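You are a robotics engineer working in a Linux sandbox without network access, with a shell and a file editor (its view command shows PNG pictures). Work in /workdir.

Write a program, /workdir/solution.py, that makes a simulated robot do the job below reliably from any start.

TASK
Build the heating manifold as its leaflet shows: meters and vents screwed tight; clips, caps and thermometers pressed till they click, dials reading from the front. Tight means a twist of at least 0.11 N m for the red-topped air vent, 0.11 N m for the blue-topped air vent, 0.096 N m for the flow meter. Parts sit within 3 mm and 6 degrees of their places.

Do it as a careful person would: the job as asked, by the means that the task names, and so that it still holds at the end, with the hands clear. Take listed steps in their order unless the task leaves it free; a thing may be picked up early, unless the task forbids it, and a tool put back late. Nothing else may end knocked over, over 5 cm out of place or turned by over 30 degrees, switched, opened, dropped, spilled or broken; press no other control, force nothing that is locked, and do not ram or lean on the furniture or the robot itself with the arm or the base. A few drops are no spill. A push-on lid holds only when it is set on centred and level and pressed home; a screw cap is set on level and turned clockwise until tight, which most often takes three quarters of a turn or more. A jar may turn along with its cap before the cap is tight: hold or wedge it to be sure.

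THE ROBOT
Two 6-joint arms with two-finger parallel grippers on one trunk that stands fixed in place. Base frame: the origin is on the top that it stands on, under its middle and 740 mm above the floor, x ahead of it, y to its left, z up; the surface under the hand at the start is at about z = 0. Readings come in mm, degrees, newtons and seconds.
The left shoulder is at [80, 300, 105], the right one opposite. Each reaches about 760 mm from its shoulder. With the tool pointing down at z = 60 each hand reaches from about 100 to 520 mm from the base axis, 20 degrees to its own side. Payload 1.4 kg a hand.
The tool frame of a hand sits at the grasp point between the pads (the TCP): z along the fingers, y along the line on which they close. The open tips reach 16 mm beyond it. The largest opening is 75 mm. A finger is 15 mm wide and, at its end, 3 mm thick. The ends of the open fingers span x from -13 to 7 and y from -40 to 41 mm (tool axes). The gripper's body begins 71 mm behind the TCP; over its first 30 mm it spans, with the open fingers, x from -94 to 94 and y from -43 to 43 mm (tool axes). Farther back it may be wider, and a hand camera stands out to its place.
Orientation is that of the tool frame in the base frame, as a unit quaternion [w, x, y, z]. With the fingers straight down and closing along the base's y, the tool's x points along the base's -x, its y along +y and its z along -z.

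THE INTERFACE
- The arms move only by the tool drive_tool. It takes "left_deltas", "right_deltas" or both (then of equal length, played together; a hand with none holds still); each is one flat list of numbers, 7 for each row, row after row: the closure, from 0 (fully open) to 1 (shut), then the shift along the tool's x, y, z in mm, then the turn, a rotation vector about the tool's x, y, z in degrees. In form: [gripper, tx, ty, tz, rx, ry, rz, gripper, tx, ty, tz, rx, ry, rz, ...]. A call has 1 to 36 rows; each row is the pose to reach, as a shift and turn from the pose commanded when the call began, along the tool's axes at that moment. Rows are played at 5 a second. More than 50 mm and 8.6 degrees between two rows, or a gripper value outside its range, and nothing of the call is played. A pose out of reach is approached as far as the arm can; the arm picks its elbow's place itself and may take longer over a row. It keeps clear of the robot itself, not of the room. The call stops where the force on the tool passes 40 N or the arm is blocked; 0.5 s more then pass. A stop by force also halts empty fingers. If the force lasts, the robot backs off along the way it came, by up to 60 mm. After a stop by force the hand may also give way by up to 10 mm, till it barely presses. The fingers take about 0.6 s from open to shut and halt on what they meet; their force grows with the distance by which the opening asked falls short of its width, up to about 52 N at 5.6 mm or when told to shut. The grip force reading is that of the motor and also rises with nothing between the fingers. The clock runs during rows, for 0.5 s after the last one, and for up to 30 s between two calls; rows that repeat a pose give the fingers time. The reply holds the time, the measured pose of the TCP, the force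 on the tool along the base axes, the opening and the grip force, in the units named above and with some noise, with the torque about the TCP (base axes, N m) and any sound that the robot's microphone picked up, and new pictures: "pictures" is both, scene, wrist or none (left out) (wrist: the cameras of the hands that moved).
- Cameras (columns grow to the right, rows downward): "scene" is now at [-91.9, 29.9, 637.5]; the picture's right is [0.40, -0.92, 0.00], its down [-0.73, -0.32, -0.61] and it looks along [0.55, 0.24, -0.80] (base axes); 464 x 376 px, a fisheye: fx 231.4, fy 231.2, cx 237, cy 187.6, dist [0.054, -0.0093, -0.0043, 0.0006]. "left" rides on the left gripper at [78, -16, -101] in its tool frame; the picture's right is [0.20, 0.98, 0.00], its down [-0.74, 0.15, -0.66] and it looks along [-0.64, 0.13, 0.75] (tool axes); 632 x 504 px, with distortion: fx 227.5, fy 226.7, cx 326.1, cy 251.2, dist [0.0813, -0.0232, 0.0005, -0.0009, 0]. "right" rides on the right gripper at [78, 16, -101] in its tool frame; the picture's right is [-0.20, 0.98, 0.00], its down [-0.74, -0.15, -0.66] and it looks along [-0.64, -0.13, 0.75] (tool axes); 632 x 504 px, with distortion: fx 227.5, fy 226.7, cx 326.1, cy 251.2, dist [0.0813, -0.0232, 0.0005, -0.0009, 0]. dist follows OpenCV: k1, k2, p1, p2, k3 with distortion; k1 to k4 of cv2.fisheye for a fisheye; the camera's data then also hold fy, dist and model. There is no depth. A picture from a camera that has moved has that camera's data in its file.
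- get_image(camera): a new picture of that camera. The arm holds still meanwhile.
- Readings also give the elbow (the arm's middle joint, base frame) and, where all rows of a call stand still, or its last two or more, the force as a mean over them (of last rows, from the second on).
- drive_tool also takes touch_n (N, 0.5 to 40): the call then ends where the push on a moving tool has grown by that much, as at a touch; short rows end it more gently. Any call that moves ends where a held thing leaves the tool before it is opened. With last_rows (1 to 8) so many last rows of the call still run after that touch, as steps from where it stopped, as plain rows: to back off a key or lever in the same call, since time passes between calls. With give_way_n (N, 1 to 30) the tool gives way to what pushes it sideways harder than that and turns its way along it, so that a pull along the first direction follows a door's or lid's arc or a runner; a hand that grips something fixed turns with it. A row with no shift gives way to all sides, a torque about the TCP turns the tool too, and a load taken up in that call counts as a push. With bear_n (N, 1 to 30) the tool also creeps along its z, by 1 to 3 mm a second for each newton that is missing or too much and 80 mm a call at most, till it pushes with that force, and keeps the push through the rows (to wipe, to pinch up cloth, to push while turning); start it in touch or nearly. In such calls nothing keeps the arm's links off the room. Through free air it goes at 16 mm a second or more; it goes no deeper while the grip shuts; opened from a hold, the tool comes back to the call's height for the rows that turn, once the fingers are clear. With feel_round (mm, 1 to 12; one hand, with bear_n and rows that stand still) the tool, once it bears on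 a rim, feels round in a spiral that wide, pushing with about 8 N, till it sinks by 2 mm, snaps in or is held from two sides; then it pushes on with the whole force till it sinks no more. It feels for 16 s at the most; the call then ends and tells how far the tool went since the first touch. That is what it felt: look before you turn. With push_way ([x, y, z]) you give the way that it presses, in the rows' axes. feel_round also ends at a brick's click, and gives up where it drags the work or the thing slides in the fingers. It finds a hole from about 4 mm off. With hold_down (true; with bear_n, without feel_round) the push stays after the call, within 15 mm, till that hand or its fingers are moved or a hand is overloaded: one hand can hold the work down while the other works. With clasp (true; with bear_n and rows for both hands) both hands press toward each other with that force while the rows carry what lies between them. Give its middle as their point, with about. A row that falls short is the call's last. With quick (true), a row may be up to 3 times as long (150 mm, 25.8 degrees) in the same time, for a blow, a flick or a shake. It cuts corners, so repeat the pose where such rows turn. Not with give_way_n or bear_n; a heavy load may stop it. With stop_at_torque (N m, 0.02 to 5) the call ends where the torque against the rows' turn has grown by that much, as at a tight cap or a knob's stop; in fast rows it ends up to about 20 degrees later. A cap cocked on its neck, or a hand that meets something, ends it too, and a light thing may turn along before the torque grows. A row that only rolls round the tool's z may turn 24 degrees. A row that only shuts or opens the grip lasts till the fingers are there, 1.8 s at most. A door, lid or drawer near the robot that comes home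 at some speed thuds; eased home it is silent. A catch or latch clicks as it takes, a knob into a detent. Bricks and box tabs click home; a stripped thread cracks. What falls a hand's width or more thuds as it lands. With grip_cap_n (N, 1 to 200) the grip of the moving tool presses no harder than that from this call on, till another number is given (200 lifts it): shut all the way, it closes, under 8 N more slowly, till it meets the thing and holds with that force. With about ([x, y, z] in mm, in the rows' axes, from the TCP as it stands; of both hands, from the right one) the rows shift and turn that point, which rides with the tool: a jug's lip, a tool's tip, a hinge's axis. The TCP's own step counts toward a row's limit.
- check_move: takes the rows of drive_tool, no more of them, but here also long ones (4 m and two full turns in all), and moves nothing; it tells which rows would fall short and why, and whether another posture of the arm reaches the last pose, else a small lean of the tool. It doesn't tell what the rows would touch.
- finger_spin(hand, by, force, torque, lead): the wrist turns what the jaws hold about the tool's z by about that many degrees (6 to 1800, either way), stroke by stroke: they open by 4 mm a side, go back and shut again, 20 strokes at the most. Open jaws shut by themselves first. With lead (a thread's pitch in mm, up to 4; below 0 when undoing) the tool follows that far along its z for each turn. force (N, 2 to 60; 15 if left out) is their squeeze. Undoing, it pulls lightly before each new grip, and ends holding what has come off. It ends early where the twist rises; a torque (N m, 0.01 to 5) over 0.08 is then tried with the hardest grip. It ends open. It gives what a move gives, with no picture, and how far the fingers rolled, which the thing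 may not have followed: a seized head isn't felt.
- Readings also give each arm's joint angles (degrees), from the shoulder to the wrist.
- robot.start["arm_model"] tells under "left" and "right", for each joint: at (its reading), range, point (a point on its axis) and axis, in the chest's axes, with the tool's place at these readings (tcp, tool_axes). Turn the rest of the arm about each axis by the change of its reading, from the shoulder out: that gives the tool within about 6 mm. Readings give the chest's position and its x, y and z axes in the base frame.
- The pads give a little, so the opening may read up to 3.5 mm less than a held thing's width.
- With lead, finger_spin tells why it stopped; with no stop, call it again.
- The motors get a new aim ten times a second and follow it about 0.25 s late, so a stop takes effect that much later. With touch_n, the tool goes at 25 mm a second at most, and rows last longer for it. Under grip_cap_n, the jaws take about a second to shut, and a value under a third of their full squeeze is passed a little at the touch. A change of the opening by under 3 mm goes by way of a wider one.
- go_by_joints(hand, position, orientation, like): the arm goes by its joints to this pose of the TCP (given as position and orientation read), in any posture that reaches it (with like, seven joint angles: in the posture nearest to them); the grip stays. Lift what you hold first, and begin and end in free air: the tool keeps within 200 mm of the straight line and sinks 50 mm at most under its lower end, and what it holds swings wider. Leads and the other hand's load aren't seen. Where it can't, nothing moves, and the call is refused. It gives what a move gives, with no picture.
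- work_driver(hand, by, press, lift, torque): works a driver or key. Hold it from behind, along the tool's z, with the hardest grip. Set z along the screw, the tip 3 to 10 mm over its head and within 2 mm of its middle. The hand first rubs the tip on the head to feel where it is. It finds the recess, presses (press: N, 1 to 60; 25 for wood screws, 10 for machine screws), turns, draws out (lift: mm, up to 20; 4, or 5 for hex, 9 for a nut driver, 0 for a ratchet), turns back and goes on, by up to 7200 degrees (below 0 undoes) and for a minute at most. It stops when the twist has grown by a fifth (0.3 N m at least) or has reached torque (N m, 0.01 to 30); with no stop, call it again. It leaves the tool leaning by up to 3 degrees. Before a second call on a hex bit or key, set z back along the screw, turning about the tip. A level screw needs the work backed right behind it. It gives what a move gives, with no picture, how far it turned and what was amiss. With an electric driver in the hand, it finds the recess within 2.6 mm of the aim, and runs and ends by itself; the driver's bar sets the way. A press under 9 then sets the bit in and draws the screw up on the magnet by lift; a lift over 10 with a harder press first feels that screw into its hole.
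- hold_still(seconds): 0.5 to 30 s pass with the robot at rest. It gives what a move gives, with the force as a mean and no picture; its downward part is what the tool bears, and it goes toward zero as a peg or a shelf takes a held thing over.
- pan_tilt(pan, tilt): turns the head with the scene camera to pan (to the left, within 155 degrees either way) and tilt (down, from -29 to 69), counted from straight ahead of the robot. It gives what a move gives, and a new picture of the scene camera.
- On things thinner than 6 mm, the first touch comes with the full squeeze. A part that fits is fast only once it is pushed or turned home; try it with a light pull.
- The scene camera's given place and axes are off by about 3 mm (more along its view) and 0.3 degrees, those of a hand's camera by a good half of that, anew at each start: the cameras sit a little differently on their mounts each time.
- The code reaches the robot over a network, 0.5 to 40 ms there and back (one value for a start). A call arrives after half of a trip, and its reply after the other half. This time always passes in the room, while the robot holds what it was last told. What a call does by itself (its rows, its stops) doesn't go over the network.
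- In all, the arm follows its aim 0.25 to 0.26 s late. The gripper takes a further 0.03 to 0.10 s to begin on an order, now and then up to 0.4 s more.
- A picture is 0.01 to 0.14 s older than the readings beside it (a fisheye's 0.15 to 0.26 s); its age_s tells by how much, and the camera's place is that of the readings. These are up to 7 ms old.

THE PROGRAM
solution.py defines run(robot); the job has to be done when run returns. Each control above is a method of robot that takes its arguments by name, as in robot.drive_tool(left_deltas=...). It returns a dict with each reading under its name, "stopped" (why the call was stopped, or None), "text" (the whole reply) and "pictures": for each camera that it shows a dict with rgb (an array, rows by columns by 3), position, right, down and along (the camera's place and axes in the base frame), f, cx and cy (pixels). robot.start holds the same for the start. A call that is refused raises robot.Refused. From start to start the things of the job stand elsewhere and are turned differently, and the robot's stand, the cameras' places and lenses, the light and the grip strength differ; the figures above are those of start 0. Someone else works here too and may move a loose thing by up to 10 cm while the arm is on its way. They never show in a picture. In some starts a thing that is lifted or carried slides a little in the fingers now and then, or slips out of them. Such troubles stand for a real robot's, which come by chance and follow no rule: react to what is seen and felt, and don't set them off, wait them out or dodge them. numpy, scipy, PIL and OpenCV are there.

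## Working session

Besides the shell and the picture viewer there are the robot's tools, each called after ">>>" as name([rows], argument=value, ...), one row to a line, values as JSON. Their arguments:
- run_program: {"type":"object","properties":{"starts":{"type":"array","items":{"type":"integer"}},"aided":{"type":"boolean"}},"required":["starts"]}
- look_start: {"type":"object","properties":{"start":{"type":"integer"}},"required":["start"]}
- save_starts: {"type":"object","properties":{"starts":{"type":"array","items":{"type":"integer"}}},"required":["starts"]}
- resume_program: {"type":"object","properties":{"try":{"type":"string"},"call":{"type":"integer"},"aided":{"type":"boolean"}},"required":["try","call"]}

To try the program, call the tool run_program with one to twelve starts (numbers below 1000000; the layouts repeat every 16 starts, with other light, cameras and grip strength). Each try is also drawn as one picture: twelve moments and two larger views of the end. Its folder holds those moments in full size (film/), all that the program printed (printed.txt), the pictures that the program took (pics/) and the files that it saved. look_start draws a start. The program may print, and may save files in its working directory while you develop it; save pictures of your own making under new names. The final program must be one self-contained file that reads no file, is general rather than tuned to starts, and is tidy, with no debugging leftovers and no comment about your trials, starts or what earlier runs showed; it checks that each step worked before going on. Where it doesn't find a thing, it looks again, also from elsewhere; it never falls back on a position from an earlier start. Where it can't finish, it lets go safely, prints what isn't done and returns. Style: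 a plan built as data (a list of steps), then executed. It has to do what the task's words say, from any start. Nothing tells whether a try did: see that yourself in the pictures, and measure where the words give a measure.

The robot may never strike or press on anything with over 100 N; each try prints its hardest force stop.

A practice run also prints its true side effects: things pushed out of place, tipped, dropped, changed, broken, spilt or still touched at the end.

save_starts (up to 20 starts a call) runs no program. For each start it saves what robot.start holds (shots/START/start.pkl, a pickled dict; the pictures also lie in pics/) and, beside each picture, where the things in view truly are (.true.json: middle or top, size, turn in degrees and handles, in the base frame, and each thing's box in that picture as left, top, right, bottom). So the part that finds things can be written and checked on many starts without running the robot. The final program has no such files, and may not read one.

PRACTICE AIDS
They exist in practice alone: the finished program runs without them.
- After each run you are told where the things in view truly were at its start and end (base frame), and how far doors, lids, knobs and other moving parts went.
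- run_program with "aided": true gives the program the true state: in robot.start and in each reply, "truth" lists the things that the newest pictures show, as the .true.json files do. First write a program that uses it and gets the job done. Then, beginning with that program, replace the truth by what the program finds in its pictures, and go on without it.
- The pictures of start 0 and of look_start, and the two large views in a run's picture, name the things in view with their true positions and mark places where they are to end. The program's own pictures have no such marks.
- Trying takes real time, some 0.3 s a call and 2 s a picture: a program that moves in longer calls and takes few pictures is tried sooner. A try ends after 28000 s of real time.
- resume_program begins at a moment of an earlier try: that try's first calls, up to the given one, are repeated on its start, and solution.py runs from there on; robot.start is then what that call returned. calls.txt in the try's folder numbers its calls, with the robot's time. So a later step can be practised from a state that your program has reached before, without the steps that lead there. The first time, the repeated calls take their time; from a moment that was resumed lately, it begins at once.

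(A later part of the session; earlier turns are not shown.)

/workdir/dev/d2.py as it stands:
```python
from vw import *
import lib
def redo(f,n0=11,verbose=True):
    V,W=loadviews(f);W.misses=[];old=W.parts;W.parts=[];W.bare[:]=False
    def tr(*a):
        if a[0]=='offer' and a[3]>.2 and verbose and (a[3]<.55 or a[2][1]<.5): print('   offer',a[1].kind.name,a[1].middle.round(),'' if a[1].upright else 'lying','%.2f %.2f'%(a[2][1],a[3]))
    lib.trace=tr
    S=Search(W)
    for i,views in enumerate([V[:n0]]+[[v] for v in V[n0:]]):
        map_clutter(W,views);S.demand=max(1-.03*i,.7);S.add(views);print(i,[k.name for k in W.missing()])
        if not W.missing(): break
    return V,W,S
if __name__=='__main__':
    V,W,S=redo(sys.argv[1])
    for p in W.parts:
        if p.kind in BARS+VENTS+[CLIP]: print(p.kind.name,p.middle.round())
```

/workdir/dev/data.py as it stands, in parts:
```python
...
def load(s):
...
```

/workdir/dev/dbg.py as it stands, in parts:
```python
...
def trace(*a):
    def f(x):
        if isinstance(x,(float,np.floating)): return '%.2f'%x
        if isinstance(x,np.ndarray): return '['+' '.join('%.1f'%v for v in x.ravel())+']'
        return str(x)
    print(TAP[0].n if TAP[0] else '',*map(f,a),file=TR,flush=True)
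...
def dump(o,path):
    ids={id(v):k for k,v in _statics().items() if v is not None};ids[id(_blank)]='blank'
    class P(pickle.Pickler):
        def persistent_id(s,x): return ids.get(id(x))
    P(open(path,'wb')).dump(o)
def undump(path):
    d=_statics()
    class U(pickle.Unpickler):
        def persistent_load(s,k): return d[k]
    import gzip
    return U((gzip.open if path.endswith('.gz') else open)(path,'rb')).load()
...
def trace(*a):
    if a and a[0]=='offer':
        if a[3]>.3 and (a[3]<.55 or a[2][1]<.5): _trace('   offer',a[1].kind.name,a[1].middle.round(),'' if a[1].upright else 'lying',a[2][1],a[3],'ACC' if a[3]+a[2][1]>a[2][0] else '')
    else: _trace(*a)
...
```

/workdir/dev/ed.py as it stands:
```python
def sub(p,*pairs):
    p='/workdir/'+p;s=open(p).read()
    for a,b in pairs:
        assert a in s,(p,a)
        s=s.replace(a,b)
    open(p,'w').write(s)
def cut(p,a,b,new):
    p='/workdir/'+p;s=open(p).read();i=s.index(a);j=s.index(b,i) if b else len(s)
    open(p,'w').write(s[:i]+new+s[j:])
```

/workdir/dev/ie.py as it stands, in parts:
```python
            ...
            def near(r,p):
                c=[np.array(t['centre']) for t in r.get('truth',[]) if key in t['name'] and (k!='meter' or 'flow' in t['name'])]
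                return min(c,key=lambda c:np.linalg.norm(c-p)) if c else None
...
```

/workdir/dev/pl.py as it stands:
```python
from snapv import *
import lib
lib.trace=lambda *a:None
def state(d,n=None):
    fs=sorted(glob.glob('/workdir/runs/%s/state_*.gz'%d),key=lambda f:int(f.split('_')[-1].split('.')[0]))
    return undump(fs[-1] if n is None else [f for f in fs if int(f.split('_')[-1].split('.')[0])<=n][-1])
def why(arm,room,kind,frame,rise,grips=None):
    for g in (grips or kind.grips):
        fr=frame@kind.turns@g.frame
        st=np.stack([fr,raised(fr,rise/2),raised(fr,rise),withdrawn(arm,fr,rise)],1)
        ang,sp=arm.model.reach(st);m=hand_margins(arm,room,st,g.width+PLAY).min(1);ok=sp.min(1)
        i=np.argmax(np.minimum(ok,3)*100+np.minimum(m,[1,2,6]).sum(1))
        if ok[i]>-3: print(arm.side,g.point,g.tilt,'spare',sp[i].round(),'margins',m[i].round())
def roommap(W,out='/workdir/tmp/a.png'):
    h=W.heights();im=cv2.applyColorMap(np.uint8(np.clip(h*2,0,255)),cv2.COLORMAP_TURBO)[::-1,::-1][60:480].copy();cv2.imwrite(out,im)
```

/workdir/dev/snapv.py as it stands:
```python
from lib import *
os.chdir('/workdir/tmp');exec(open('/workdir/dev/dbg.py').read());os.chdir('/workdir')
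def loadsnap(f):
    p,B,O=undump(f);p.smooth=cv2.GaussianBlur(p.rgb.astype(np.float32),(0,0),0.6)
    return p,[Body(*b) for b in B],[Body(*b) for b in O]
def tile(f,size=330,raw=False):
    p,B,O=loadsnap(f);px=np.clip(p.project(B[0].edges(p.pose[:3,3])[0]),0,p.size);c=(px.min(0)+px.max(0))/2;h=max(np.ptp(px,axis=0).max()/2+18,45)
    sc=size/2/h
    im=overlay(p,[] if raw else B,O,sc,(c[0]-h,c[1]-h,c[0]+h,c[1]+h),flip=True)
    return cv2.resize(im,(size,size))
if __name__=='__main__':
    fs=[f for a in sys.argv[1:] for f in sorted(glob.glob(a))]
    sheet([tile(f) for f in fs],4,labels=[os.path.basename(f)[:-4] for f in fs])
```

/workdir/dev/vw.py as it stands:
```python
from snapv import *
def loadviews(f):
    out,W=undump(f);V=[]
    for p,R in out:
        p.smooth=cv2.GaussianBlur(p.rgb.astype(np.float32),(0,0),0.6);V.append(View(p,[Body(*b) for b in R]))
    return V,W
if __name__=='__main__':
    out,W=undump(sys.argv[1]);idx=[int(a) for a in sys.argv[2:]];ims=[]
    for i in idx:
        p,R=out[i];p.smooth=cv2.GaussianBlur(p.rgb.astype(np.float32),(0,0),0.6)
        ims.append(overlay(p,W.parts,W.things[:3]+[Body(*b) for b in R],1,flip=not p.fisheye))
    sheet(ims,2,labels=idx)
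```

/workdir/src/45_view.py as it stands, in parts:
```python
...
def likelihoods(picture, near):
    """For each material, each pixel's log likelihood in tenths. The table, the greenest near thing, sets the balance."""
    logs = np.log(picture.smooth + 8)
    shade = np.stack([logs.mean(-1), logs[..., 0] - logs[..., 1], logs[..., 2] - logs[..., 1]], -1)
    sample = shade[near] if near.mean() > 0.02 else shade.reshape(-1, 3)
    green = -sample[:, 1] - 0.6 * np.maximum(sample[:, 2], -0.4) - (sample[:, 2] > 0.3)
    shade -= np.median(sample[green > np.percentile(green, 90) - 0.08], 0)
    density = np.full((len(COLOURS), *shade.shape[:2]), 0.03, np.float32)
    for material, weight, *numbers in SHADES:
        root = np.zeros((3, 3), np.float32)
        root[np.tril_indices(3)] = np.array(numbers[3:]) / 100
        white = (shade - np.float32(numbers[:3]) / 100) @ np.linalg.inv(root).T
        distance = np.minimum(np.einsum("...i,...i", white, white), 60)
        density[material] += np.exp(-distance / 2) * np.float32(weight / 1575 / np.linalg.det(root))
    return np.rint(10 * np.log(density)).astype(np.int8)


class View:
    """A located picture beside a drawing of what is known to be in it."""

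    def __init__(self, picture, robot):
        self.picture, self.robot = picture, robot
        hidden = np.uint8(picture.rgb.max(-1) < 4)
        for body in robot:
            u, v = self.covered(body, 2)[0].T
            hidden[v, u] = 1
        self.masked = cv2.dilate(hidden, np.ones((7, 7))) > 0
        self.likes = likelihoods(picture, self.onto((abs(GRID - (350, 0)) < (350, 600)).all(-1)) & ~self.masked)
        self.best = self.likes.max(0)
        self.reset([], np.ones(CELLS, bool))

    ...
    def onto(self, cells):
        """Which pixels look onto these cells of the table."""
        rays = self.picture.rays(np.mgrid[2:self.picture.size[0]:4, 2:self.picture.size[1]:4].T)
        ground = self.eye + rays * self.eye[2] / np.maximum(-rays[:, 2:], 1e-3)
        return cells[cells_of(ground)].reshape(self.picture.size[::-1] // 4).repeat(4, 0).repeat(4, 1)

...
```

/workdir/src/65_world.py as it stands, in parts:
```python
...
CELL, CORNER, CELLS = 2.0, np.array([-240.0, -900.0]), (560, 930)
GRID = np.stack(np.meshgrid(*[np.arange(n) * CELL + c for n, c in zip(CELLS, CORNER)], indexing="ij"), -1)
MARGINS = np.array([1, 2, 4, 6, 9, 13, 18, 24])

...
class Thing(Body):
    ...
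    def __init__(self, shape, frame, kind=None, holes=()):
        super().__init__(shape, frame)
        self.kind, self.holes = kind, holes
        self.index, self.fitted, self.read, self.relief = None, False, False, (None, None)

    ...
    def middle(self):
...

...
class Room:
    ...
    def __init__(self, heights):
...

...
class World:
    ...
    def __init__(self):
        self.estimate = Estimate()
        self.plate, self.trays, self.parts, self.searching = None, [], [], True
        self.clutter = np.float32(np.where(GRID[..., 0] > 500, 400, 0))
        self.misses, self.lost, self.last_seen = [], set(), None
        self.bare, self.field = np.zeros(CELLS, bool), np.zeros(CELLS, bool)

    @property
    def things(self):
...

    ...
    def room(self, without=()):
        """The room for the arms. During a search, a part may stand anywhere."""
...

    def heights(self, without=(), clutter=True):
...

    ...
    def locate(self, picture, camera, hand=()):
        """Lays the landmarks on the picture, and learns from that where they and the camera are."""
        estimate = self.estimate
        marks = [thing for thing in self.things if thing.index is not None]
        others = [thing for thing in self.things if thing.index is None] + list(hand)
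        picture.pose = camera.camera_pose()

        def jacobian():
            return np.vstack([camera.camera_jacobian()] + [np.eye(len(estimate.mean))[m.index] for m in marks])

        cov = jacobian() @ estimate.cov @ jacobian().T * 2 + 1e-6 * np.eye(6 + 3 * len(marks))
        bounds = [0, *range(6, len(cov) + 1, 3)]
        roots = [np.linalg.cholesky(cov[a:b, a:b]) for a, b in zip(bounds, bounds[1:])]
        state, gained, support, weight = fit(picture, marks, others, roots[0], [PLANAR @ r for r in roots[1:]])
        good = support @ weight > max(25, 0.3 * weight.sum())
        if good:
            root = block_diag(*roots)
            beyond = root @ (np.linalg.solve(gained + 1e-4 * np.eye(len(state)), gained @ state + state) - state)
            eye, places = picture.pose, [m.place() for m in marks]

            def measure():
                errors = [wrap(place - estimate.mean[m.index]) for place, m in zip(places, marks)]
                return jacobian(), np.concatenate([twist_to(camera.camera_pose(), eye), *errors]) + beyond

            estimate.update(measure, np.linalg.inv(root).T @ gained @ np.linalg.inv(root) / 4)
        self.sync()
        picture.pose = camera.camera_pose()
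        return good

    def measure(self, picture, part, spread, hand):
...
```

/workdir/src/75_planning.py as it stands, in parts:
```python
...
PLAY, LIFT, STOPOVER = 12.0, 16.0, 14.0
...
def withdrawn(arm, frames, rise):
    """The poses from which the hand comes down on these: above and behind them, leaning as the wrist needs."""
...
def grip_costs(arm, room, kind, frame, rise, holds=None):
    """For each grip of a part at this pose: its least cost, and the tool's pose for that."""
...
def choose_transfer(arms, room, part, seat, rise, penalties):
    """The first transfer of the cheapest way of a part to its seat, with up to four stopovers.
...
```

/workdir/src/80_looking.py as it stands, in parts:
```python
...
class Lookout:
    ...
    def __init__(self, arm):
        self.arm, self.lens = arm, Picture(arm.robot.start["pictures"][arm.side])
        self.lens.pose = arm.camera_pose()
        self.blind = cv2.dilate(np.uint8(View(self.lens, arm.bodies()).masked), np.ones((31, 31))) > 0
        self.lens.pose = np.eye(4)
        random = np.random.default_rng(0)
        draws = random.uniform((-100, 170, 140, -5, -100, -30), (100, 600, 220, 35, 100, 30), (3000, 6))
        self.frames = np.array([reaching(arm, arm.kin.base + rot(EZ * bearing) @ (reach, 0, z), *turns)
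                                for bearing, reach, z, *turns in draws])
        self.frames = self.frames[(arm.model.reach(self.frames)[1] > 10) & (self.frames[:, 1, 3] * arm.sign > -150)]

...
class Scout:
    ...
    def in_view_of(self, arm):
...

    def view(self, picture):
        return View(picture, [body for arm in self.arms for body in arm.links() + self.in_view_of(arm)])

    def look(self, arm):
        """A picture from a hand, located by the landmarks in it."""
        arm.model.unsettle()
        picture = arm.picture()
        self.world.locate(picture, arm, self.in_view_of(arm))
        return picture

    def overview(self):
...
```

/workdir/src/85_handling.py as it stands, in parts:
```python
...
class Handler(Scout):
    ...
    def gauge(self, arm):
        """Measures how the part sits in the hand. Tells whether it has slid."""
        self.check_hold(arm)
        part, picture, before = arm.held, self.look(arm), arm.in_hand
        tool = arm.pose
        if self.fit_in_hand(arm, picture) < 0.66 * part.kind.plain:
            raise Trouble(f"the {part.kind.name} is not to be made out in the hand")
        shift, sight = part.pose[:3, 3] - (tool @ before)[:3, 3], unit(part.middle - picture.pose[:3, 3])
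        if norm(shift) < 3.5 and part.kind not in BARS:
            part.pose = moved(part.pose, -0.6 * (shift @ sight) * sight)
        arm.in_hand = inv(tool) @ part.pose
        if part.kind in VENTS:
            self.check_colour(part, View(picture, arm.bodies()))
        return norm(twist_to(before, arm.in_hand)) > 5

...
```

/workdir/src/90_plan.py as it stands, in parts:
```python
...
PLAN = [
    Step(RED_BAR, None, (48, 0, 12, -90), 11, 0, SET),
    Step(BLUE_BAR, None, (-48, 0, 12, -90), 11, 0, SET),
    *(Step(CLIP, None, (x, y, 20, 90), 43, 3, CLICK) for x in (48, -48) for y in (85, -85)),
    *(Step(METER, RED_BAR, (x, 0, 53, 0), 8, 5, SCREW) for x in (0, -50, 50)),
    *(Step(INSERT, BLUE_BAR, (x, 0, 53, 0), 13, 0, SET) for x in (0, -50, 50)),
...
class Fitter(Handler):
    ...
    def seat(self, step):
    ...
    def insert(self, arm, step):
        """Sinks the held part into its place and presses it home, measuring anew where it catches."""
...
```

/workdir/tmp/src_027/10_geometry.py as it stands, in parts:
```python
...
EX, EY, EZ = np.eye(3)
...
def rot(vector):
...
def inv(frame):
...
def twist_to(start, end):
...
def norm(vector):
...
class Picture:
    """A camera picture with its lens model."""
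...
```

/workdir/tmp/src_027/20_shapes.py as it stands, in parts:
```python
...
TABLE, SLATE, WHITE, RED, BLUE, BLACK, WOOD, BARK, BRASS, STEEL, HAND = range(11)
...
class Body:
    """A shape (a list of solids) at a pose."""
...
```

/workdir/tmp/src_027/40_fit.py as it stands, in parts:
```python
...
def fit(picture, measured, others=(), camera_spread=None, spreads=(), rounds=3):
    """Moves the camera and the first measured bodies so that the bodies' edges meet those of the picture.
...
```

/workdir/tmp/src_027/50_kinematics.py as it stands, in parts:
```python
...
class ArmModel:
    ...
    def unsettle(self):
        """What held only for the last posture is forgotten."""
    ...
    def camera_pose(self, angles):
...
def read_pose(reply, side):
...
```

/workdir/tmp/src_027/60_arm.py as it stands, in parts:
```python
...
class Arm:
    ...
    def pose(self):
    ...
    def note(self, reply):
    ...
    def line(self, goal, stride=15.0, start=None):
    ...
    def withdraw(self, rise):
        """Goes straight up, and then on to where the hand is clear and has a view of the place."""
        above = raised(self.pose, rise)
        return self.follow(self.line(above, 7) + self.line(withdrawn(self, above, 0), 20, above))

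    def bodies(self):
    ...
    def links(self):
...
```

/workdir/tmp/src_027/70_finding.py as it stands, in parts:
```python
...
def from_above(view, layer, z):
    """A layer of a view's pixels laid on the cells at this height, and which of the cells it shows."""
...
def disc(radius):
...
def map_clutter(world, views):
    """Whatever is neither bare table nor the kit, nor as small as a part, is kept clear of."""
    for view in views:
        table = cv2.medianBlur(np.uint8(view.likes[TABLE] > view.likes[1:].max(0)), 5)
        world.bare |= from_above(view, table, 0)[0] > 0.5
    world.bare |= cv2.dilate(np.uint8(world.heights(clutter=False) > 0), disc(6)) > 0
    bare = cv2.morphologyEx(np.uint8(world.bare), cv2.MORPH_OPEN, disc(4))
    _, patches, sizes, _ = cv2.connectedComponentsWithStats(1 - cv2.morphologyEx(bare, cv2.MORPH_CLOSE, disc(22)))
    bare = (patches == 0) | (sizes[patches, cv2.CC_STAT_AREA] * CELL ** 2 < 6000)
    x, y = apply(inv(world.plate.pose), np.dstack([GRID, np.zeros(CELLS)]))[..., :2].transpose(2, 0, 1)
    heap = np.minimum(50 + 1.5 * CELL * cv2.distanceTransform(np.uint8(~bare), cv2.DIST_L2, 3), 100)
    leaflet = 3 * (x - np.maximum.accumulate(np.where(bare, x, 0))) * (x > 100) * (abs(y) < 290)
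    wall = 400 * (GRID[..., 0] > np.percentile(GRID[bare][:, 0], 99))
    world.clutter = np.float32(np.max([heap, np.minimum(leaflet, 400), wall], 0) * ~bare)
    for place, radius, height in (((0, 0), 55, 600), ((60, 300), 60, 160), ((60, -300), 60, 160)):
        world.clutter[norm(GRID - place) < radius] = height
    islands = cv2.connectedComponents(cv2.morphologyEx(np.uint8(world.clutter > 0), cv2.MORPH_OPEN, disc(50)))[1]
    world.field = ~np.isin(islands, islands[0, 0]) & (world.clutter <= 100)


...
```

View /workdir/tmp/a.png

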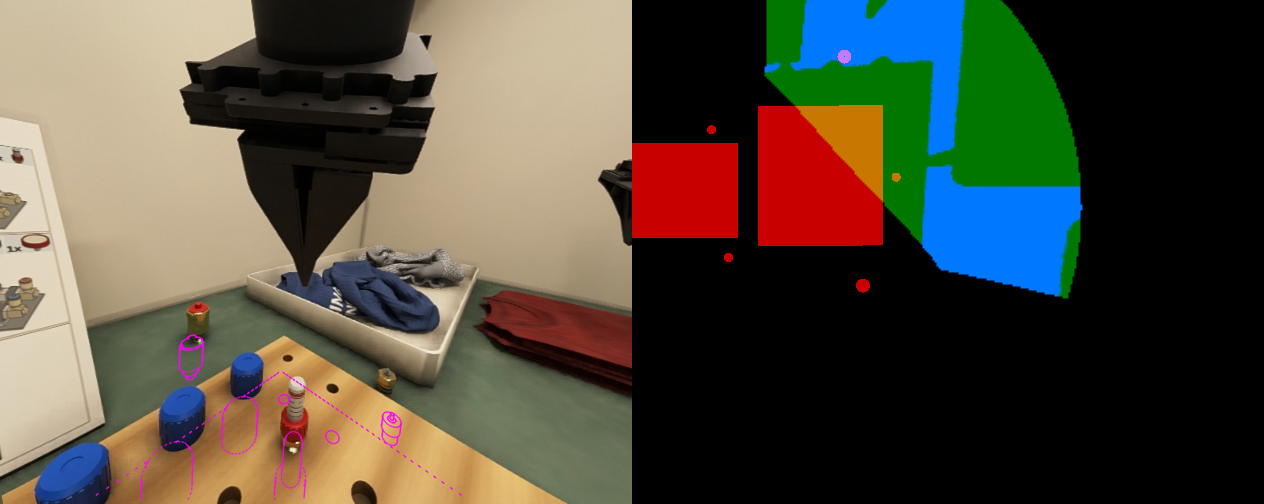

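```bash
cd /workdir; export OMP_NUM_THREADS=1 OPENBLAS_NUM_THREADS=1; cat src/50_kinematics.py | sed -n '60,189p'; cat > tmp/q.py <<'E'
import sys;sys.path.insert(0,'/workdir/dev')
from vw import *
V,W=loadviews('/workdir/runs/028_start200/views/0262.pkl');v=V[0];p=v.picture;p0=p.pose.copy()
th=[t for t in W.things if norm(t.pose[:3,3]-[450,-100,0])<250];res=[]
for a in (-12,-9,-6,-3,0,3,6,9,12):
    p.pose=p0@pose(axes=rot(EX*a))
    r=fit(p,th,[],np.diag([6,6,6,2,2,2.]),[]);r=fit(p,th,[],np.diag([6,6,6,2,2,2.]),[]);print(a,(r[2]@r[3]/r[3].sum()).round(2),twist_to(p.given,p.pose),twist_to(p0,p.pose))
L=pickle.load(open('/workdir/runs/028_start200/log.pkl','rb'))
for n,name,k,r in L:
    if 229<=n<=235: print(n,name,r.get('time'),r.get('left_joint angles'),r.get('left_position'),r.get('left_wrist_force'))
E
python tmp/q.py
```

```text
        roll_now = spin @ roll_axis
        side_now = unit(np.cross(across, roll_now)) * np.sign(np.cross(across, roll_axis) @ side_axis)
        pitch = signed_angle(side_axis, side_now, across)
        pitched = turns(across, pitch)
        side = signed_angle(pitched @ roll_axis, roll_now, side_now)
        roll = signed_angle(side_now, spin @ side_axis, roll_now)
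        upper, fore = np.diff(self.points[1:4], axis=0)
        reach = wrist + pitched @ (self.points[3] - self.wrist) - self.points[1]
        cosine = (norm(reach) ** 2 - upper @ upper - fore @ fore) / (2 * norm(upper) * norm(fore))
        elbow = np.arccos(np.clip(cosine, -1, 1)) / RAD - signed_angle(upper, fore, across)
        shoulder = signed_angle(upper + turns(across, elbow) @ fore, reach, across)
        angles = self.at + np.stack([yaw, shoulder, elbow, pitch - shoulder - elbow, side, roll], -1)
        return angles, (0.99 - cosine) * 200

    def skeleton(self, angles):
        """The shoulder, the elbow and the forearm's end for an array of joint angles."""
        change, across = angles - self.at, self.axes[1]
        upper, fore = np.diff(self.points[1:4], axis=0)
        elbow = self.points[1] + turns(across, change[..., 1]) @ upper
        end = elbow + turns(across, change[..., 1] + change[..., 2]) @ fore
        yaw = turns(self.axes[0], change[..., 0])
        return [turned(yaw, point - self.base) + self.base for point in (self.points[1] + 0 * elbow, elbow, end)]

    def exact(self, frame):
        """The joint angles of one pose, polished."""
        angles = self.inverse(frame)[0]
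        reached, points, axes = self.forward(angles)
        jacobian = screws(points, axes, reached[:3, 3])
        step = np.linalg.solve(jacobian.T @ jacobian + 1e-3 * np.eye(6), jacobian.T @ twist_to(reached, frame))
        return angles + np.clip(step, -1, 1)


class Estimate:
    """A Kalman filter over the errors of the arms and cameras and the places of the landmarks."""

    def __init__(self):
        self.mean, self.cov = np.zeros(0), np.zeros((0, 0))

    def add(self, mean, spread):
        index = np.arange(len(mean)) + len(self.mean)
        self.mean, self.cov = np.r_[self.mean, mean], np.pad(self.cov, (0, len(mean)))
        self.reset(index, mean, spread)
        return index

    def reset(self, index, mean, spread):
        self.mean[index], self.cov[index], self.cov[:, index] = mean, 0, 0
        self.cov[index, index] = np.square(spread)

    def update(self, measure, information):
        """Takes in a measurement; measure() gives its Jacobian and its residual at the present mean."""
        prior = self.mean.copy()
        for _ in range(3):
            jacobian, residual = measure()
            shared = self.cov @ jacobian.T
            gain = shared @ np.linalg.solve(np.eye(len(residual)) + information @ jacobian @ shared, information)
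            self.mean = prior + gain @ (residual + jacobian @ (self.mean - prior))
        self.cov = self.cov - gain @ shared.T
        self.cov = (self.cov + self.cov.T) / 2


class ArmModel:
    """Where an arm truly is: its readings with joint offsets, sag, play, a shifted base and a camera mount."""

    PLAY = np.array([0.12, 0, 0, 0, 0.04, 0.04])
    LOCAL = np.array([0.5, 0.5, 0.4, 0.1, 0.1, 0.1])

    def __init__(self, start, side, estimate):
        self.kin, self.estimate = Kinematics(start, side), estimate
        self.offsets = estimate.add(np.zeros(6), [1.5, 1.0, 1.0, 2.0, 2.0, 2.0])
        self.sags = estimate.add([0, 0.06, 0.08, 0.3, 0.85, 0.6], [0, 0.03, 0.05, 0.1, 0.2, 0.4])
        self.stand = estimate.add(np.zeros(6), [7, 7, 3, 0.7, 0.7, 0.5])
        self.mount = estimate.add(np.zeros(6), [2, 1.5, 2.5, 0.25, 0.25, 0.25])
        self.local = estimate.add(np.zeros(6), self.LOCAL)
        self.camera = inv(read_pose(start, side)) @ Picture(start["pictures"][side]).given
        self.sense, self.load = np.zeros(6), 0.0

    def unsettle(self):
        """What held only for the last posture is forgotten."""
        self.estimate.reset(self.local, 0, self.LOCAL * (1 + self.load))

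    def weights(self, angles):
        """The torque of gravity about each joint."""
        tool, points, axes = self.kin.forward(angles)
        masses = ((points[2], 1.0, 1), (points[3], 0.8, 2), (apply(tool, [-25, 0, -110]), 1.0, 5),
                  (tool[:3, 3], self.load, 5))
        return sum(mass * 9.81e-3 * (axes * np.cross(EZ, place - points)).sum(1) * (np.arange(6) <= last)
                   for place, mass, last in masses)

    def slack(self, angles):
        mean = self.estimate.mean
        return mean[self.offsets] + mean[self.sags] * self.weights(angles) - self.PLAY * self.sense

    def footing(self):
        return moved(pose(self.kin.base), self.estimate.mean[self.stand]) @ pose(-self.kin.base)

    def tool_pose(self, angles):
        frame = self.footing() @ self.kin.forward(angles + self.slack(angles))[0]
        return moved(frame, self.estimate.mean[self.local])

    def camera_pose(self, angles):
        return self.tool_pose(angles) @ moved(self.camera, self.estimate.mean[self.mount])

    def camera_jacobian(self, angles):
        tool, points, axes = self.kin.forward(angles + self.slack(angles))
        eye = apply(tool, self.camera[:3, 3])
        jacobian = np.zeros((6, len(self.estimate.mean)))
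        jacobian[:, self.offsets] = screws(points, axes, eye)
        jacobian[:, self.sags] = jacobian[:, self.offsets] * self.weights(angles)
        for index, origin, frame in ((self.stand, self.kin.base, np.eye(3)), (self.mount, eye, tool[:3, :3]),
                                     (self.local, tool[:3, 3], np.eye(3))):
            jacobian[:3, index[:3]] = frame
            jacobian[:, index[3:]] = screws(origin, frame.T, eye)
        return jacobian

    def angles_for(self, frame):
        """The readings at which the tool truly has this pose."""
        angles = self.kin.exact(inv(self.footing()) @ moved(frame, -self.estimate.mean[self.local]))
        return angles - self.slack(angles)

    def reach(self, frames):
        """Rough readings for an array of true poses, and the degrees left to the nearest limit."""
        angles, stretch = self.kin.inverse(inv(self.footing()) @ frames)
        angles = angles - self.estimate.mean[self.offsets]
        margin = np.minimum(angles - self.kin.range[:, 0], self.kin.range[:, 1] - angles).min(-1)
        return angles, np.minimum(margin, stretch - 3 * abs(self.estimate.mean[self.offsets[2]]))


def read_pose(reply, side):
    w, x, y, z = reply[side + "_orientation"]
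    return pose(reply[side + "_position"], Rotation.from_quat([x, y, z, w]).as_matrix())
-12 0.06 [-10.93  -3.28  -5.89  -9.64  -9.17  -5.25] [-5.85 -2.48 -4.23 -8.74 -5.49 -3.43]
-9 0.06 [-8.53  4.2   1.08 -9.59 -7.47 -2.32] [-3.45  5.    2.74 -8.75 -3.77 -0.51]
-6 0.03 [-18.33  -8.41  -1.16  -7.08  -6.26  -7.33] [-13.25  -7.61   0.5   -6.07  -2.65  -5.44]
-3 0.8 [ -9.13   6.05 -21.02   2.01  -0.79  -2.34] [ -4.05   6.86 -19.37   2.96   2.71  -0.21]
0 0.79 [ -9.15   5.93 -20.91   2.04  -0.78  -2.32] [ -4.07   6.73 -19.26   2.99   2.72  -0.2 ]
3 0.8 [ -9.17   6.07 -21.07   2.01  -0.8   -2.34] [ -4.09   6.87 -19.41   2.95   2.7   -0.21]
6 0.8 [ -9.17   6.07 -21.08   2.    -0.8   -2.34] [ -4.09   6.88 -19.42   2.95   2.7   -0.21]
9 0.8 [ -9.17   6.07 -21.08   2.    -0.8   -2.33] [ -4.09   6.87 -19.42   2.95   2.7   -0.21]
12 0.8 [ -9.19   6.06 -21.08   2.    -0.81  -2.33] [ -4.11   6.87 -19.43   2.95   2.69  -0.21]
229 drive_tool 452.5 [48.7, 54.6, 0.0, 43.7, 62.1, 85.6, -8.0] [401.4, -99.5, 40.9] [-0.2, 0.3, -0.7]
230 drive_tool 454.5 [48.5, 47.8, 0.0, 42.9, 66.8, 85.4, -8.1] [394.7, -89.3, 100.7] [5.9, -6.7, 2.2]
231 drive_tool 455.6 [48.4, 47.7, 0.0, 43.2, 66.6, 85.4, -8.2] [395.2, -88.4, 100.8] [0.6, -0.7, -0.7]
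232 drive_tool 456.7 [48.4, 47.3, 0.0, 43.6, 66.4, 85.4, -8.2] [395.0, -88.0, 102.4] [1.8, -1.1, 1.5]
233 drive_tool 459.5 [47.8, 29.3, 0.0, 55.6, 57.0, 84.7, -8.2] [389.9, -77.7, 200.7] [-7.7, 6.9, -7.4]
234 get_image None None None None
235 drive_tool 465.3 [-70.3, -8.5, 0.0, 95.1, 76.9, 93.2, 6.5] [139.5, 535.1, 197.9] [0.7, 0.5, 0.9]
```

```bash
cd /workdir; export OMP_NUM_THREADS=1 OPENBLAS_NUM_THREADS=1; cat > tmp/q.py <<'E'
import sys;sys.path.insert(0,'/workdir/dev')
from vw import *
from pl import state
V,W=loadviews('/workdir/runs/028_start200/views/0262.pkl');v=V[0];p=v.picture;p0=p.pose.copy()
th=[t for t in W.things if norm(t.pose[:3,3]-[450,-100,0])<250]
fit(p,th,[],np.diag([6,6,6,2,2,2.]),[]);fit(p,th,[],np.diag([6,6,6,2,2,2.]),[]);true=p.pose
L={n:(k,r) for n,name,k,r in pickle.load(open('/workdir/runs/028_start200/log.pkl','rb'))}
H=state('028_start200',224);arm=H.arms[0]
print('stored',twist_to(p0,true))
for n in (233,234):
    print(L[n][1].keys())
    if 'left_position' in L[n][1]:
        arm.note(L[n][1]);print(n,twist_to(arm.camera_pose(),true),twist_to(p.given,read_pose(L[n][1],'left')@arm.model.camera),arm.angles)
print(L[233][1]['text'][:600]);print(L[234][1]['text'][:600]);print(np.array(L[233][0]['left_deltas']).reshape(-1,7))
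E
python tmp/q.py; ls runs/028_start200/pics/*.json | sed -n '1p'; grep -l '"age_s"' runs/028_start200/pics/*.json | wc -l
```

```text
stored [ -4.07   6.73 -19.26   2.99   2.72  -0.2 ]
dict_keys(['stopped', 'text', 'time', 'left_position', 'left_orientation', 'left_wrist_force', 'left_torque', 'left_gripper_width', 'left_grasp_force', 'left_joint angles', 'left_elbow', 'right_position', 'right_orientation', 'right_wrist_force', 'right_torque', 'right_gripper_width', 'right_grasp_force', 'right_joint angles', 'right_elbow', "left joints allow a turn about the tool's z of", 'chest position', 'chest axes', 'head pan, tilt', 'truth'])
233 [ -5.54   5.61 -19.03   3.     2.8   -0.35] [-1.13  0.9   0.14 -0.14 -0.08  0.12] [47.81 29.07 56.   56.81 84.7  -8.1 ]
dict_keys(['stopped', 'text', 'taken', 'truth'])
time: 459.5
left_position: [389.9, -77.7, 200.7]
left_orientation: [0.292, 0.456, 0.827, -0.152]
left_wrist_force: [-7.7, 6.9, -7.4]
left_torque: [-0.07, -0.06, 0.0]
left_gripper_width: 0.0
left_grasp_force: 43.2
left_joint angles: [47.8, 29.3, 0.0, 55.6, 57.0, 84.7, -8.2]
left_elbow: [157.7, 187.7, 336.4]
right_position: [132.3, -542.6, 198.3]
right_orientation: [0.119, 0.611, 0.776, -0.103]
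right_wrist_force: [0.7, -0.3, 0.0]
right_torque: [-0.03, -0.04, 0.01]
right_gripper_width: 57.0
right_grasp_force: 0.1
right_joint angles: [-72.7, -8.8, 0.0, 95.4, 75.4, 92.0, 3.4]
right_elbow: [54.6, -2
taken
[[  1.     0.03  -1.16  -3.65   0.16   0.34   0.03]
 [  1.    -2.5   -1.17  -9.57   0.16   0.34   0.03]
 [  1.    -5.02  -1.18 -15.49   0.16   0.35   0.03]
 [  1.    -7.55  -1.19 -21.42   0.16   0.35   0.03]
 [  1.   -10.08  -1.2  -27.36   0.16   0.35   0.03]
 [  1.   -12.5   -1.21 -33.16   0.1   -0.1    0.04]
 [  1.   -15.9   -1.34 -42.13  -0.08  -1.27   0.08]
 [  1.   -18.95  -1.04 -55.35  -0.45  -4.47   0.29]
 [  1.   -21.52  -0.36 -70.5   -0.95  -8.91   0.44]
 [  1.   -24.35  -0.26 -85.63  -1.51 -13.33   0.68]
 [  1.   -24.35  -0.26 -85.63  -1.51 -13.33   0.68]]
runs/028_start200/pics/000_left.json
222
```

```bash
cd /workdir; python - <<'E'
import json,glob,numpy as np
A=[]
for f in sorted(glob.glob('runs/028_start200/pics/*left.json')):
    j=json.load(open(f));A.append(j.get('age_s',0))
    if np.linalg.norm(np.array(j['position'])-[310,17,232])<6: print(f,{k:v for k,v in j.items() if k in('age_s','position','time')})
print(np.percentile(A,[0,25,50,75,100]))
E
sed -n '229,236p' runs/028_start200/calls.txt | cut -c1-120
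```

```text
runs/028_start200/pics/266_left.json {'position': [310.1, 17.0, 231.9], 'age_s': 0.028}
[0.013  0.023  0.0305 0.039  0.046 ]
229 452.5 s drive_tool
230 454.5 s drive_tool
231 455.6 s drive_tool
232 456.7 s drive_tool
233 459.5 s drive_tool
234 459.5 s get_image
235 465.3 s drive_tool
236 466.4 s pan_tilt
```

```bash
cd /workdir; export OMP_NUM_THREADS=1 OPENBLAS_NUM_THREADS=1; cat > tmp/q.py <<'E'
import sys;sys.path.insert(0,'/workdir/dev')
from pl import *
L={n:(k,r) for n,name,k,r in pickle.load(open('/workdir/runs/028_start200/log.pkl','rb'))}
H=state('028_start200',224);arm=H.arms[0]
R=np.array(L[233][0]['left_deltas']).reshape(-1,7);F=[pose(r[1:4],rot(r[4:])) for r in R];end=read_pose(L[233][1],'left')
for f in F[5:]: print(twist_to(end@arm.model.camera,end@inv(F[-1])@f@arm.model.camera))
E
python tmp/q.py; sed -n 1,40p src/10_geometry.py | head -5; grep -n "class Picture" -A22 src/10_geometry.py
```

```text
[ 12.   -18.4  -24.47  10.26   8.53  -0.29]
[ 10.74 -16.94 -17.29   9.36   7.75  -0.24]
[  7.67 -11.97 -10.64   6.89   5.68  -0.22]
[ 3.76 -5.46 -5.25  3.41  2.88 -0.09]
[ 0. -0.  0.  0.  0. -0.]
[ 0. -0.  0.  0.  0. -0.]
import copy
import functools
import itertools
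from dataclasses import dataclass

78:class Picture:
79-    """A camera picture with its lens model."""
80-
81-    def __init__(self, data):
82-        self.rgb = data["rgb"]
83-        self.size = np.array(self.rgb.shape[1::-1])
84-        self.focal = np.array([data["f"], data["fy"]])
85-        self.centre = np.array([data["cx"], data["cy"]])
86-        self.dist = np.array(data["dist"], float)
87-        self.fisheye = data["model"] == "fisheye"
88-        axes = np.array([data["right"], data["down"], data["along"]]).T
89-        self.given = pose(data["position"], Rotation.from_matrix(axes).as_matrix())
90-        self.pose = self.given
91-        self.smooth = cv2.GaussianBlur(self.rgb.astype(np.float32), (0, 0), 0.6)
92-
93-    def project(self, points):
94-        local = (np.asarray(points, float) - self.pose[:3, 3]) @ self.pose[:3, :3]
95-        d = self.dist
96-        if self.fisheye:
97-            r = norm(local[..., :2]) + 1e-9
98-            t = np.arctan2(r, local[..., 2])
99-            flat = local[..., :2] * (t * np.polyval([*d[::-1], 1], t * t) / r)[..., None]
100-        else:
```

```bash
cd /workdir; export OMP_NUM_THREADS=1 OPENBLAS_NUM_THREADS=1; cat > tmp/q.py <<'E'
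import sys;sys.path.insert(0,'/workdir/dev')
from snapv import *
n=0
for d in sys.argv[1:]:
  for f in sorted(glob.glob('/workdir/runs/%s/views/*.pkl'%d))[1:]:
    out,W=undump(f)
    for i,(p,R) in enumerate(out[:5]):
        if p.fisheye: continue
        p.smooth=cv2.GaussianBlur(p.rgb.astype(np.float32),(0,0),0.6);R=[Body(*b) for b in R];p0=p.pose.copy();th=W.things[:3]
        r=fit(p,th,W.things[3:]+R,np.diag([.5,.5,.5,.1,.1,.1]),[]);s0=r[2]@r[3]/max(r[3].sum(),1);n+=1
        if s0<.35 and r[3].sum()>40:
            p.pose=p0
            for _ in range(2): r=fit(p,th,W.things[3:]+R,np.diag([8,8,8,2,2,2.]),[])
            print(f.split('/')[-3],f[-8:],i,p0[:3,3].round(),'%.2f -> %.2f'%(s0,r[2]@r[3]/max(r[3].sum(),1)),twist_to(p0,p.pose).round(1),flush=True)
print(n)
E
(python tmp/q.py 028_start200 028_start209 '027*' > tmp/o1.txt &  python tmp/q.py 028_start203 028_start206 > tmp/o2.txt; wait); cat tmp/o1.txt tmp/o2.txt
```

```text
028_start200 0262.pkl 0 [305.  16. 230.] 0.01 -> 0.88 [ -4.4   4.9 -19.1   3.2   2.6   0. ]
027_start156 0371.pkl 0 [ 546. -209.  136.] 0.14 -> 0.67 [-10.8  -4.2 -17.7  -0.7   3.7  -0.1]
132
028_start203 0236.pkl 0 [272. -48. 287.] 0.00 -> 0.91 [ -1.7   0.9 -11.3   1.8   1.8  -0.1]
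143
```

```bash
cd /workdir; cat > solution.py <<'E'
import pickle
def run(robot):
    out=[robot.get_image(camera='left')]
    robot.hold_still(seconds=1);out.append(robot.get_image(camera='left'))
    robot.hold_still(seconds=4);out.append(robot.get_image(camera='left'))
    robot.drive_tool(left_deltas=[x for k in (4,-3.6,3,-2.4,1.8,-1,0,0) for x in (1,k,0,k,0,0,0)]);out.append(robot.get_image(camera='left'))
    robot.drive_tool(left_deltas=[0,0,0,0,0,0,0]*3);out.append(robot.get_image(camera='left'))
    pickle.dump([o['pictures']['left'] for o in out],open('o.pkl','wb'))
E
```

```text
(no output)
```

>>> resume_program(try="028_start200", call=233)

```text
start 200: the program ran to its end; ended at 469 s after 9 calls; force stops 0; side effects: none; picture: runs/029_start200/film.png
truly, at the start (base frame, mm): red-ended manifold bar middle [336.0, 604.0, 42.0], turned 2.0 degrees; blue-ended manifold bar middle [338.0, 524.0, 42.0], turned 2.0 degrees; valve insert middle [457.0, 138.0, 15.0], turned -93.0 degrees; valve insert middle [363.0, -231.0, 15.0], turned -3.0 degrees; bar clip middle [247.0, 5.0, 42.0], turned 143.0 degrees; bar clip middle [265.0, -49.0, 42.0], turned -90.0 degrees; bar clip middle [261.0, -99.0, 42.0], turned -99.0 degrees; bar clip middle [265.0, -173.0, 42.0], turned -90.0 degrees; flow meter middle [400.0, 13.0, 38.0], turned -90.0 degrees; flow meter middle [400.0, -49.0, 38.0], turned -90.0 degrees; flow meter middle [400.0, -111.0, 38.0], turned -90.0 degrees; valve cap middle [467.0, 13.0, 32.0], turned -90.0 degrees; valve cap middle [467.0, -49.0, 32.0], turned -90.0 degrees; valve cap middle [467.0, -111.0, 32.0], turned -90.0 degrees; red-topped air vent middle [603.0, -127.0, 30.0], turned 135.0 degrees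; blue-topped air vent middle [145.0, -164.0, 30.0], turned -23.0 degrees
truly, at the end (base frame, mm): red-ended manifold bar middle [383.0, 231.0, 49.0], turned -90.0 degrees; blue-ended manifold bar middle [287.0, 231.0, 49.0], turned -90.0 degrees; valve insert middle [363.0, -231.0, 15.0], turned -3.0 degrees; bar clip middle [383.0, 145.0, 45.0], turned -90.0 degrees; bar clip middle [287.0, 145.0, 45.0], turned -90.0 degrees; flow meter middle [383.0, 230.0, 98.0], turned -90.0 degrees; flow meter middle [383.0, 280.0, 98.0], turned 14.0 degrees; flow meter middle [393.0, -102.0, 46.0], turned -90.0 degrees; valve cap middle [467.0, 13.0, 32.0], turned -90.0 degrees; valve cap middle [467.0, -49.0, 32.0], turned -90.0 degrees; valve cap middle [467.0, -111.0, 32.0], turned -90.0 degrees; red-topped air vent middle [603.0, -127.0, 30.0], turned 135.0 degrees; blue-topped air vent middle [145.0, -164.0, 30.0], turned -23.0 degrees; dial thermometer middle [292.0, 445.0, 22.0], turned -88.0 degrees; folded red t-shirt middle [114.0, -589.0, 29.0], turned -89.0 degrees; manifold trim board middle [365.0, -80.0, 9.0], turned -90.0 degrees
```

```bash
cd /workdir; export OMP_NUM_THREADS=1 OPENBLAS_NUM_THREADS=1; cat > tmp/q.py <<'E'
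import sys;sys.path.insert(0,'/workdir/dev')
from snapv import *
out,W=undump('/workdir/runs/028_start200/views/0262.pkl');p0=out[0][0];R=[Body(*b) for b in out[0][1]]
for d in pickle.load(open('/workdir/runs/029_start200/o.pkl','rb')):
    p=Picture(d);p.pose=pm=p.given@inv(p0.given)@p0.pose
    for _ in range(2): r=fit(p,W.things[:3],W.things[3:]+R,np.diag([8,8,8,2,2,2.]),[])
    print('%.2f'%(r[2]@r[3]/r[3].sum()),twist_to(pm,p.pose).round(1),twist_to(p0.given,p.given).round(1))
E
python tmp/q.py
```

```text
0.88 [ -4.1   4.6 -19.2   3.3   2.6   0. ] [-0.3  0.3  0.2 -0.  -0.   0. ]
0.93 [-0.1 -0.5 -0.3  0.1 -0.1  0.1] [-0.5  0.5 -0.5  0.5  0.4  0. ]
0.93 [ 0.1 -0.4 -0.3  0.1 -0.   0.1] [-0.3  0.4 -0.3  0.4  0.4  0. ]
0.92 [ 0.  -0.8 -0.5  0.2 -0.   0.1] [ 1.  -0.9 -1.3  1.1  1.   0. ]
0.92 [ 0.3 -0.5 -0.5  0.2 -0.   0.1] [ 1.  -0.9 -1.3  1.2  1.   0. ]
```

```bash
cd /workdir; python - <<'E'
import sys;sys.path.insert(0,'dev')
from ed import *
sub('src/65_world.py',
("        self.bare, self.field = np.zeros(CELLS, bool), np.zeros(CELLS, bool)\n","        self.table, self.bare, self.field = np.zeros((3, *CELLS), bool)\n"),
("""and learns from that where they and the camera are.\"\"\"""","""and learns from that where they and the camera are.
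        Tells whether the picture agrees with them.\"\"\""""),
("        return good\n","        return good or weight.sum() < 80\n"))
sub('src/80_looking.py',
("""        \"\"\"A picture from a hand, located by the landmarks in it.\"\"\"
        arm.model.unsettle()
        picture = arm.picture()
        self.world.locate(picture, arm, self.in_view_of(arm))
        return picture
""","""        \"\"\"A picture from a hand, located by the landmarks in it. It is taken again if the arm was still swaying.\"\"\"
        for pause in (0, 1):
            if pause:
                trace("retake")
                self.robot.hold_still(seconds=pause)
            arm.model.unsettle()
            picture = arm.picture()
            if self.world.locate(picture, arm, self.in_view_of(arm)):
                break
        return picture
"""),
("return View(picture, [body for arm in self.arms for body in arm.links() + self.in_view_of(arm)])",
 "return View(picture, [body for arm in self.arms for body in arm.links() + self.in_view_of(arm)], self.world.table)"),
("View(self.lens, arm.bodies()).masked","View(self.lens, arm.bodies(), NEARBY).masked"))
sub('src/85_handling.py',("View(picture, arm.bodies())","View(picture, arm.bodies(), self.world.table)"))
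sub('src/45_view.py',
("""    def __init__(self, picture, robot):
        self.picture, self.robot = picture, robot
""","""    def __init__(self, picture, robot, table):
        self.picture, self.robot = picture, robot
"""),
("""        self.likes = likelihoods(picture, self.onto((abs(GRID - (350, 0)) < (350, 600)).all(-1)) & ~self.masked)
""","""        samples = [self.onto(cells) & ~self.masked for cells in (table, NEARBY)]
        self.likes = likelihoods(picture, next((near for near in samples if near.mean() > 0.02), ~self.masked))
"""),
("    sample = shade[near] if near.mean() > 0.02 else shade.reshape(-1, 3)\n","    sample = shade[near]\n"),
('''"""A located picture beside a drawing of what is known to be in it."""''','''"""A located picture beside a drawing of what is known to be in it. Its colours are balanced on the table's cells."""'''))
sub('src/65_world.py',("MARGINS = ","NEARBY = (abs(GRID - (350, 0)) < (350, 600)).all(-1)\nMARGINS = "))
sub('src/70_finding.py',
("""    for view in views:
        table = cv2.medianBlur(np.uint8(view.likes[TABLE] > view.likes[1:].max(0)), 5)
        world.bare |= from_above(view, table, 0)[0] > 0.5
    world.bare |= cv2.dilate(np.uint8(world.heights(clutter=False) > 0), disc(6)) > 0
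""","""    for view in views:
        table, shown = np.array(from_above(view, cv2.medianBlur(np.uint8(view.likes.argmax(0) == TABLE), 5), 0)) > 0.5
        if view.picture.fisheye or (table & world.table).sum() > max(0.5 * (shown & world.table).sum(), 1500):
            world.table |= table
    world.bare |= world.table | (cv2.dilate(np.uint8(world.heights(clutter=False) > 0), disc(6)) > 0)
"""))
sub('src/60_arm.py',("self.line(withdrawn(self, above, 0), 20, above))","self.line(withdrawn(self, above, 0), 20, above), 3)"))
E
grep -n "^TABLE\|TABLE," src/20_shapes.py | head; awk '$1>=232 && $1<=263' runs/028_start200/trace.txt | cut -c1-100 | uniq | head -50
```

```text
7:TABLE, SLATE, WHITE, RED, BLUE, BLACK, WOOD, BARK, BRASS, STEEL, HAND = range(11)
232 TROUBLE the flow meter slipped out of the fingers
234    offer flow meter [426.0 -140.0 46.0]  0.78 0.35 ACC
236    offer flow meter [425.0 -139.0 46.0]  0.55 0.35 
236 hunt ['flow meter'] right [375.6 -90.5 144.2] 4
238 hunt ['flow meter'] right [321.4 -210.9 141.3] 3
240 hunt ['flow meter'] right [524.5 -442.7 196.9] 3
242 hunt ['flow meter'] right [379.3 -687.9 200.6] 3
244 hunt ['flow meter'] right [484.1 -452.8 143.6] 1
246 hunt ['flow meter'] right [597.2 -276.3 146.8] 4
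248 hunt ['flow meter'] right [88.7 -540.0 147.0] 4
250 hunt ['flow meter'] right [593.1 -146.3 145.0] 1
252 hunt ['flow meter'] left [550.3 421.6 195.0] 1
255 hunt ['flow meter'] left [232.2 165.4 192.1] 1
257 hunt ['flow meter'] left [457.1 693.6 181.8] 1
260 hunt ['flow meter'] left [329.6 -59.8 163.2] 1
262    offer flow meter [396.0 -101.0 46.0]  0.28 0.74 ACC
263 DROPPED flow meter [393.0 -97.0 103.0] [(array([ 396., -100.,   46.]), 0), (array([386., 232.,  
263 == flow meter [396.3 -100.5 45.5] left 30.00 6.45 True
```

```bash
cd /workdir; export OMP_NUM_THREADS=1 OPENBLAS_NUM_THREADS=1; python - <<'E'
import sys;sys.path.insert(0,'dev')
from ed import *
sub('src/70_finding.py',("""        table, shown = np.array(from_above(view, cv2.medianBlur(np.uint8(view.likes.argmax(0) == TABLE), 5), 0)) > 0.5
""","""        layer = cv2.medianBlur(np.uint8(view.likes[TABLE] > view.likes[1:].max(0)), 5)
        table, shown = np.array(from_above(view, layer, 0)) > 0.5
"""))
sub('dev/vw.py',("V.append(View(p,[Body(*b) for b in R]))","V.append(View(p,[Body(*b) for b in R],getattr(W,'table',NEARBY)))"))
sub('dev/d2.py',("W.bare[:]=False","W.bare[:]=False;W.table=W.bare.copy()"))
E
cat > dev/wh.py <<'E'
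from pl import *
def case(d,n,place,show=True):
    H=state(d,n);f=[f for f in sorted(glob.glob('/workdir/runs/%s/views/*.pkl'%d)) if int(f[-8:-4])>=n][0];_,W=undump(f);W.searching=False
    p=min(W.parts,key=lambda p:norm(p.middle[:2]-place));H.world=W
    st=[s for s in PLAN if s.kind is p.kind and s not in H.placed][0];seat=H.seat(st);room=W.room([p])
    t=time.time();T=choose_transfer(H.arms,room,p,seat,st.entry+10,{})
    print(d,f[-8:],p.kind.name,p.middle.round(),'axis',p.pose[:3,2].round(2),'%.0fs'%(time.time()-t),T and (T.arm.side,T.grip.tilt,round(T.cost),T.final or T.goal[:3,2:].T.round(1)))
    if not T:
        for a in H.arms:
            c=grip_costs(a,room,p.kind,p.pose,LIFT)[0];print('  ',a.side,'pickable',[(g.tilt,round(x)) for g,x in zip(p.kind.grips,c) if np.isfinite(x)])
            if show and not np.isfinite(c).any(): why(a,room,p.kind,p.pose,LIFT,[g for g in p.kind.grips if g.tilt%30==0 and abs((p.pose@g.frame)[2,2])>.45])
    return H,W,p
if __name__=='__main__':
    for a in sys.argv[1:]:
        d,n,x,y=a.split(',');case(d,int(n),(float(x),float(y)))
E
grep "within reach" runs/028_start20[36]/trace.txt | cut -c1-90 | sed 's/runs.028_//; s/trace.txt//' | awk '{printf "%s %s %s; ", $1,$4,$5}'; echo; for s in 203 206; do ls runs/028_start$s/views | tr -d '.pkl' | tr '\n' ' '; echo; done
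```

```text
start203/:160 clip is; start203/:189 clip is; start203/:207 clip is; start203/:236 clip is; start203/:384 flow meter; start203/:386 flow meter; start203/:391 flow meter; start203/:410 flow meter; start203/:558 valve insert; start203/:562 valve insert; start203/:570 valve insert; start203/:576 valve insert; start203/:588 valve insert; start203/:594 valve insert; start203/:599 valve insert; start206/:174 clip is; start206/:185 clip is; start206/:216 clip is; start206/:223 clip is; start206/:277 clip is; start206/:380 flow meter; start206/:597 valve insert; start206/:622 valve insert; start206/:681 valve insert; 
0030 0097 0189 0207 0236 0271 0306 0325 0339 0366 0386 0391 0410 0446 0482 0504 0538 0562 0570 0576 0588 0594 0599 0610 0641 0652 0682 0742 0800 0863 
0033 0075 0110 0152 0185 0216 0223 0256 0277 0312 0329 0361 0386 0451 0481 0516 0534 0558 0579 0619 0658 0681 0703 0715 0730 0807 0816 0847 0876 0889 0939 
```

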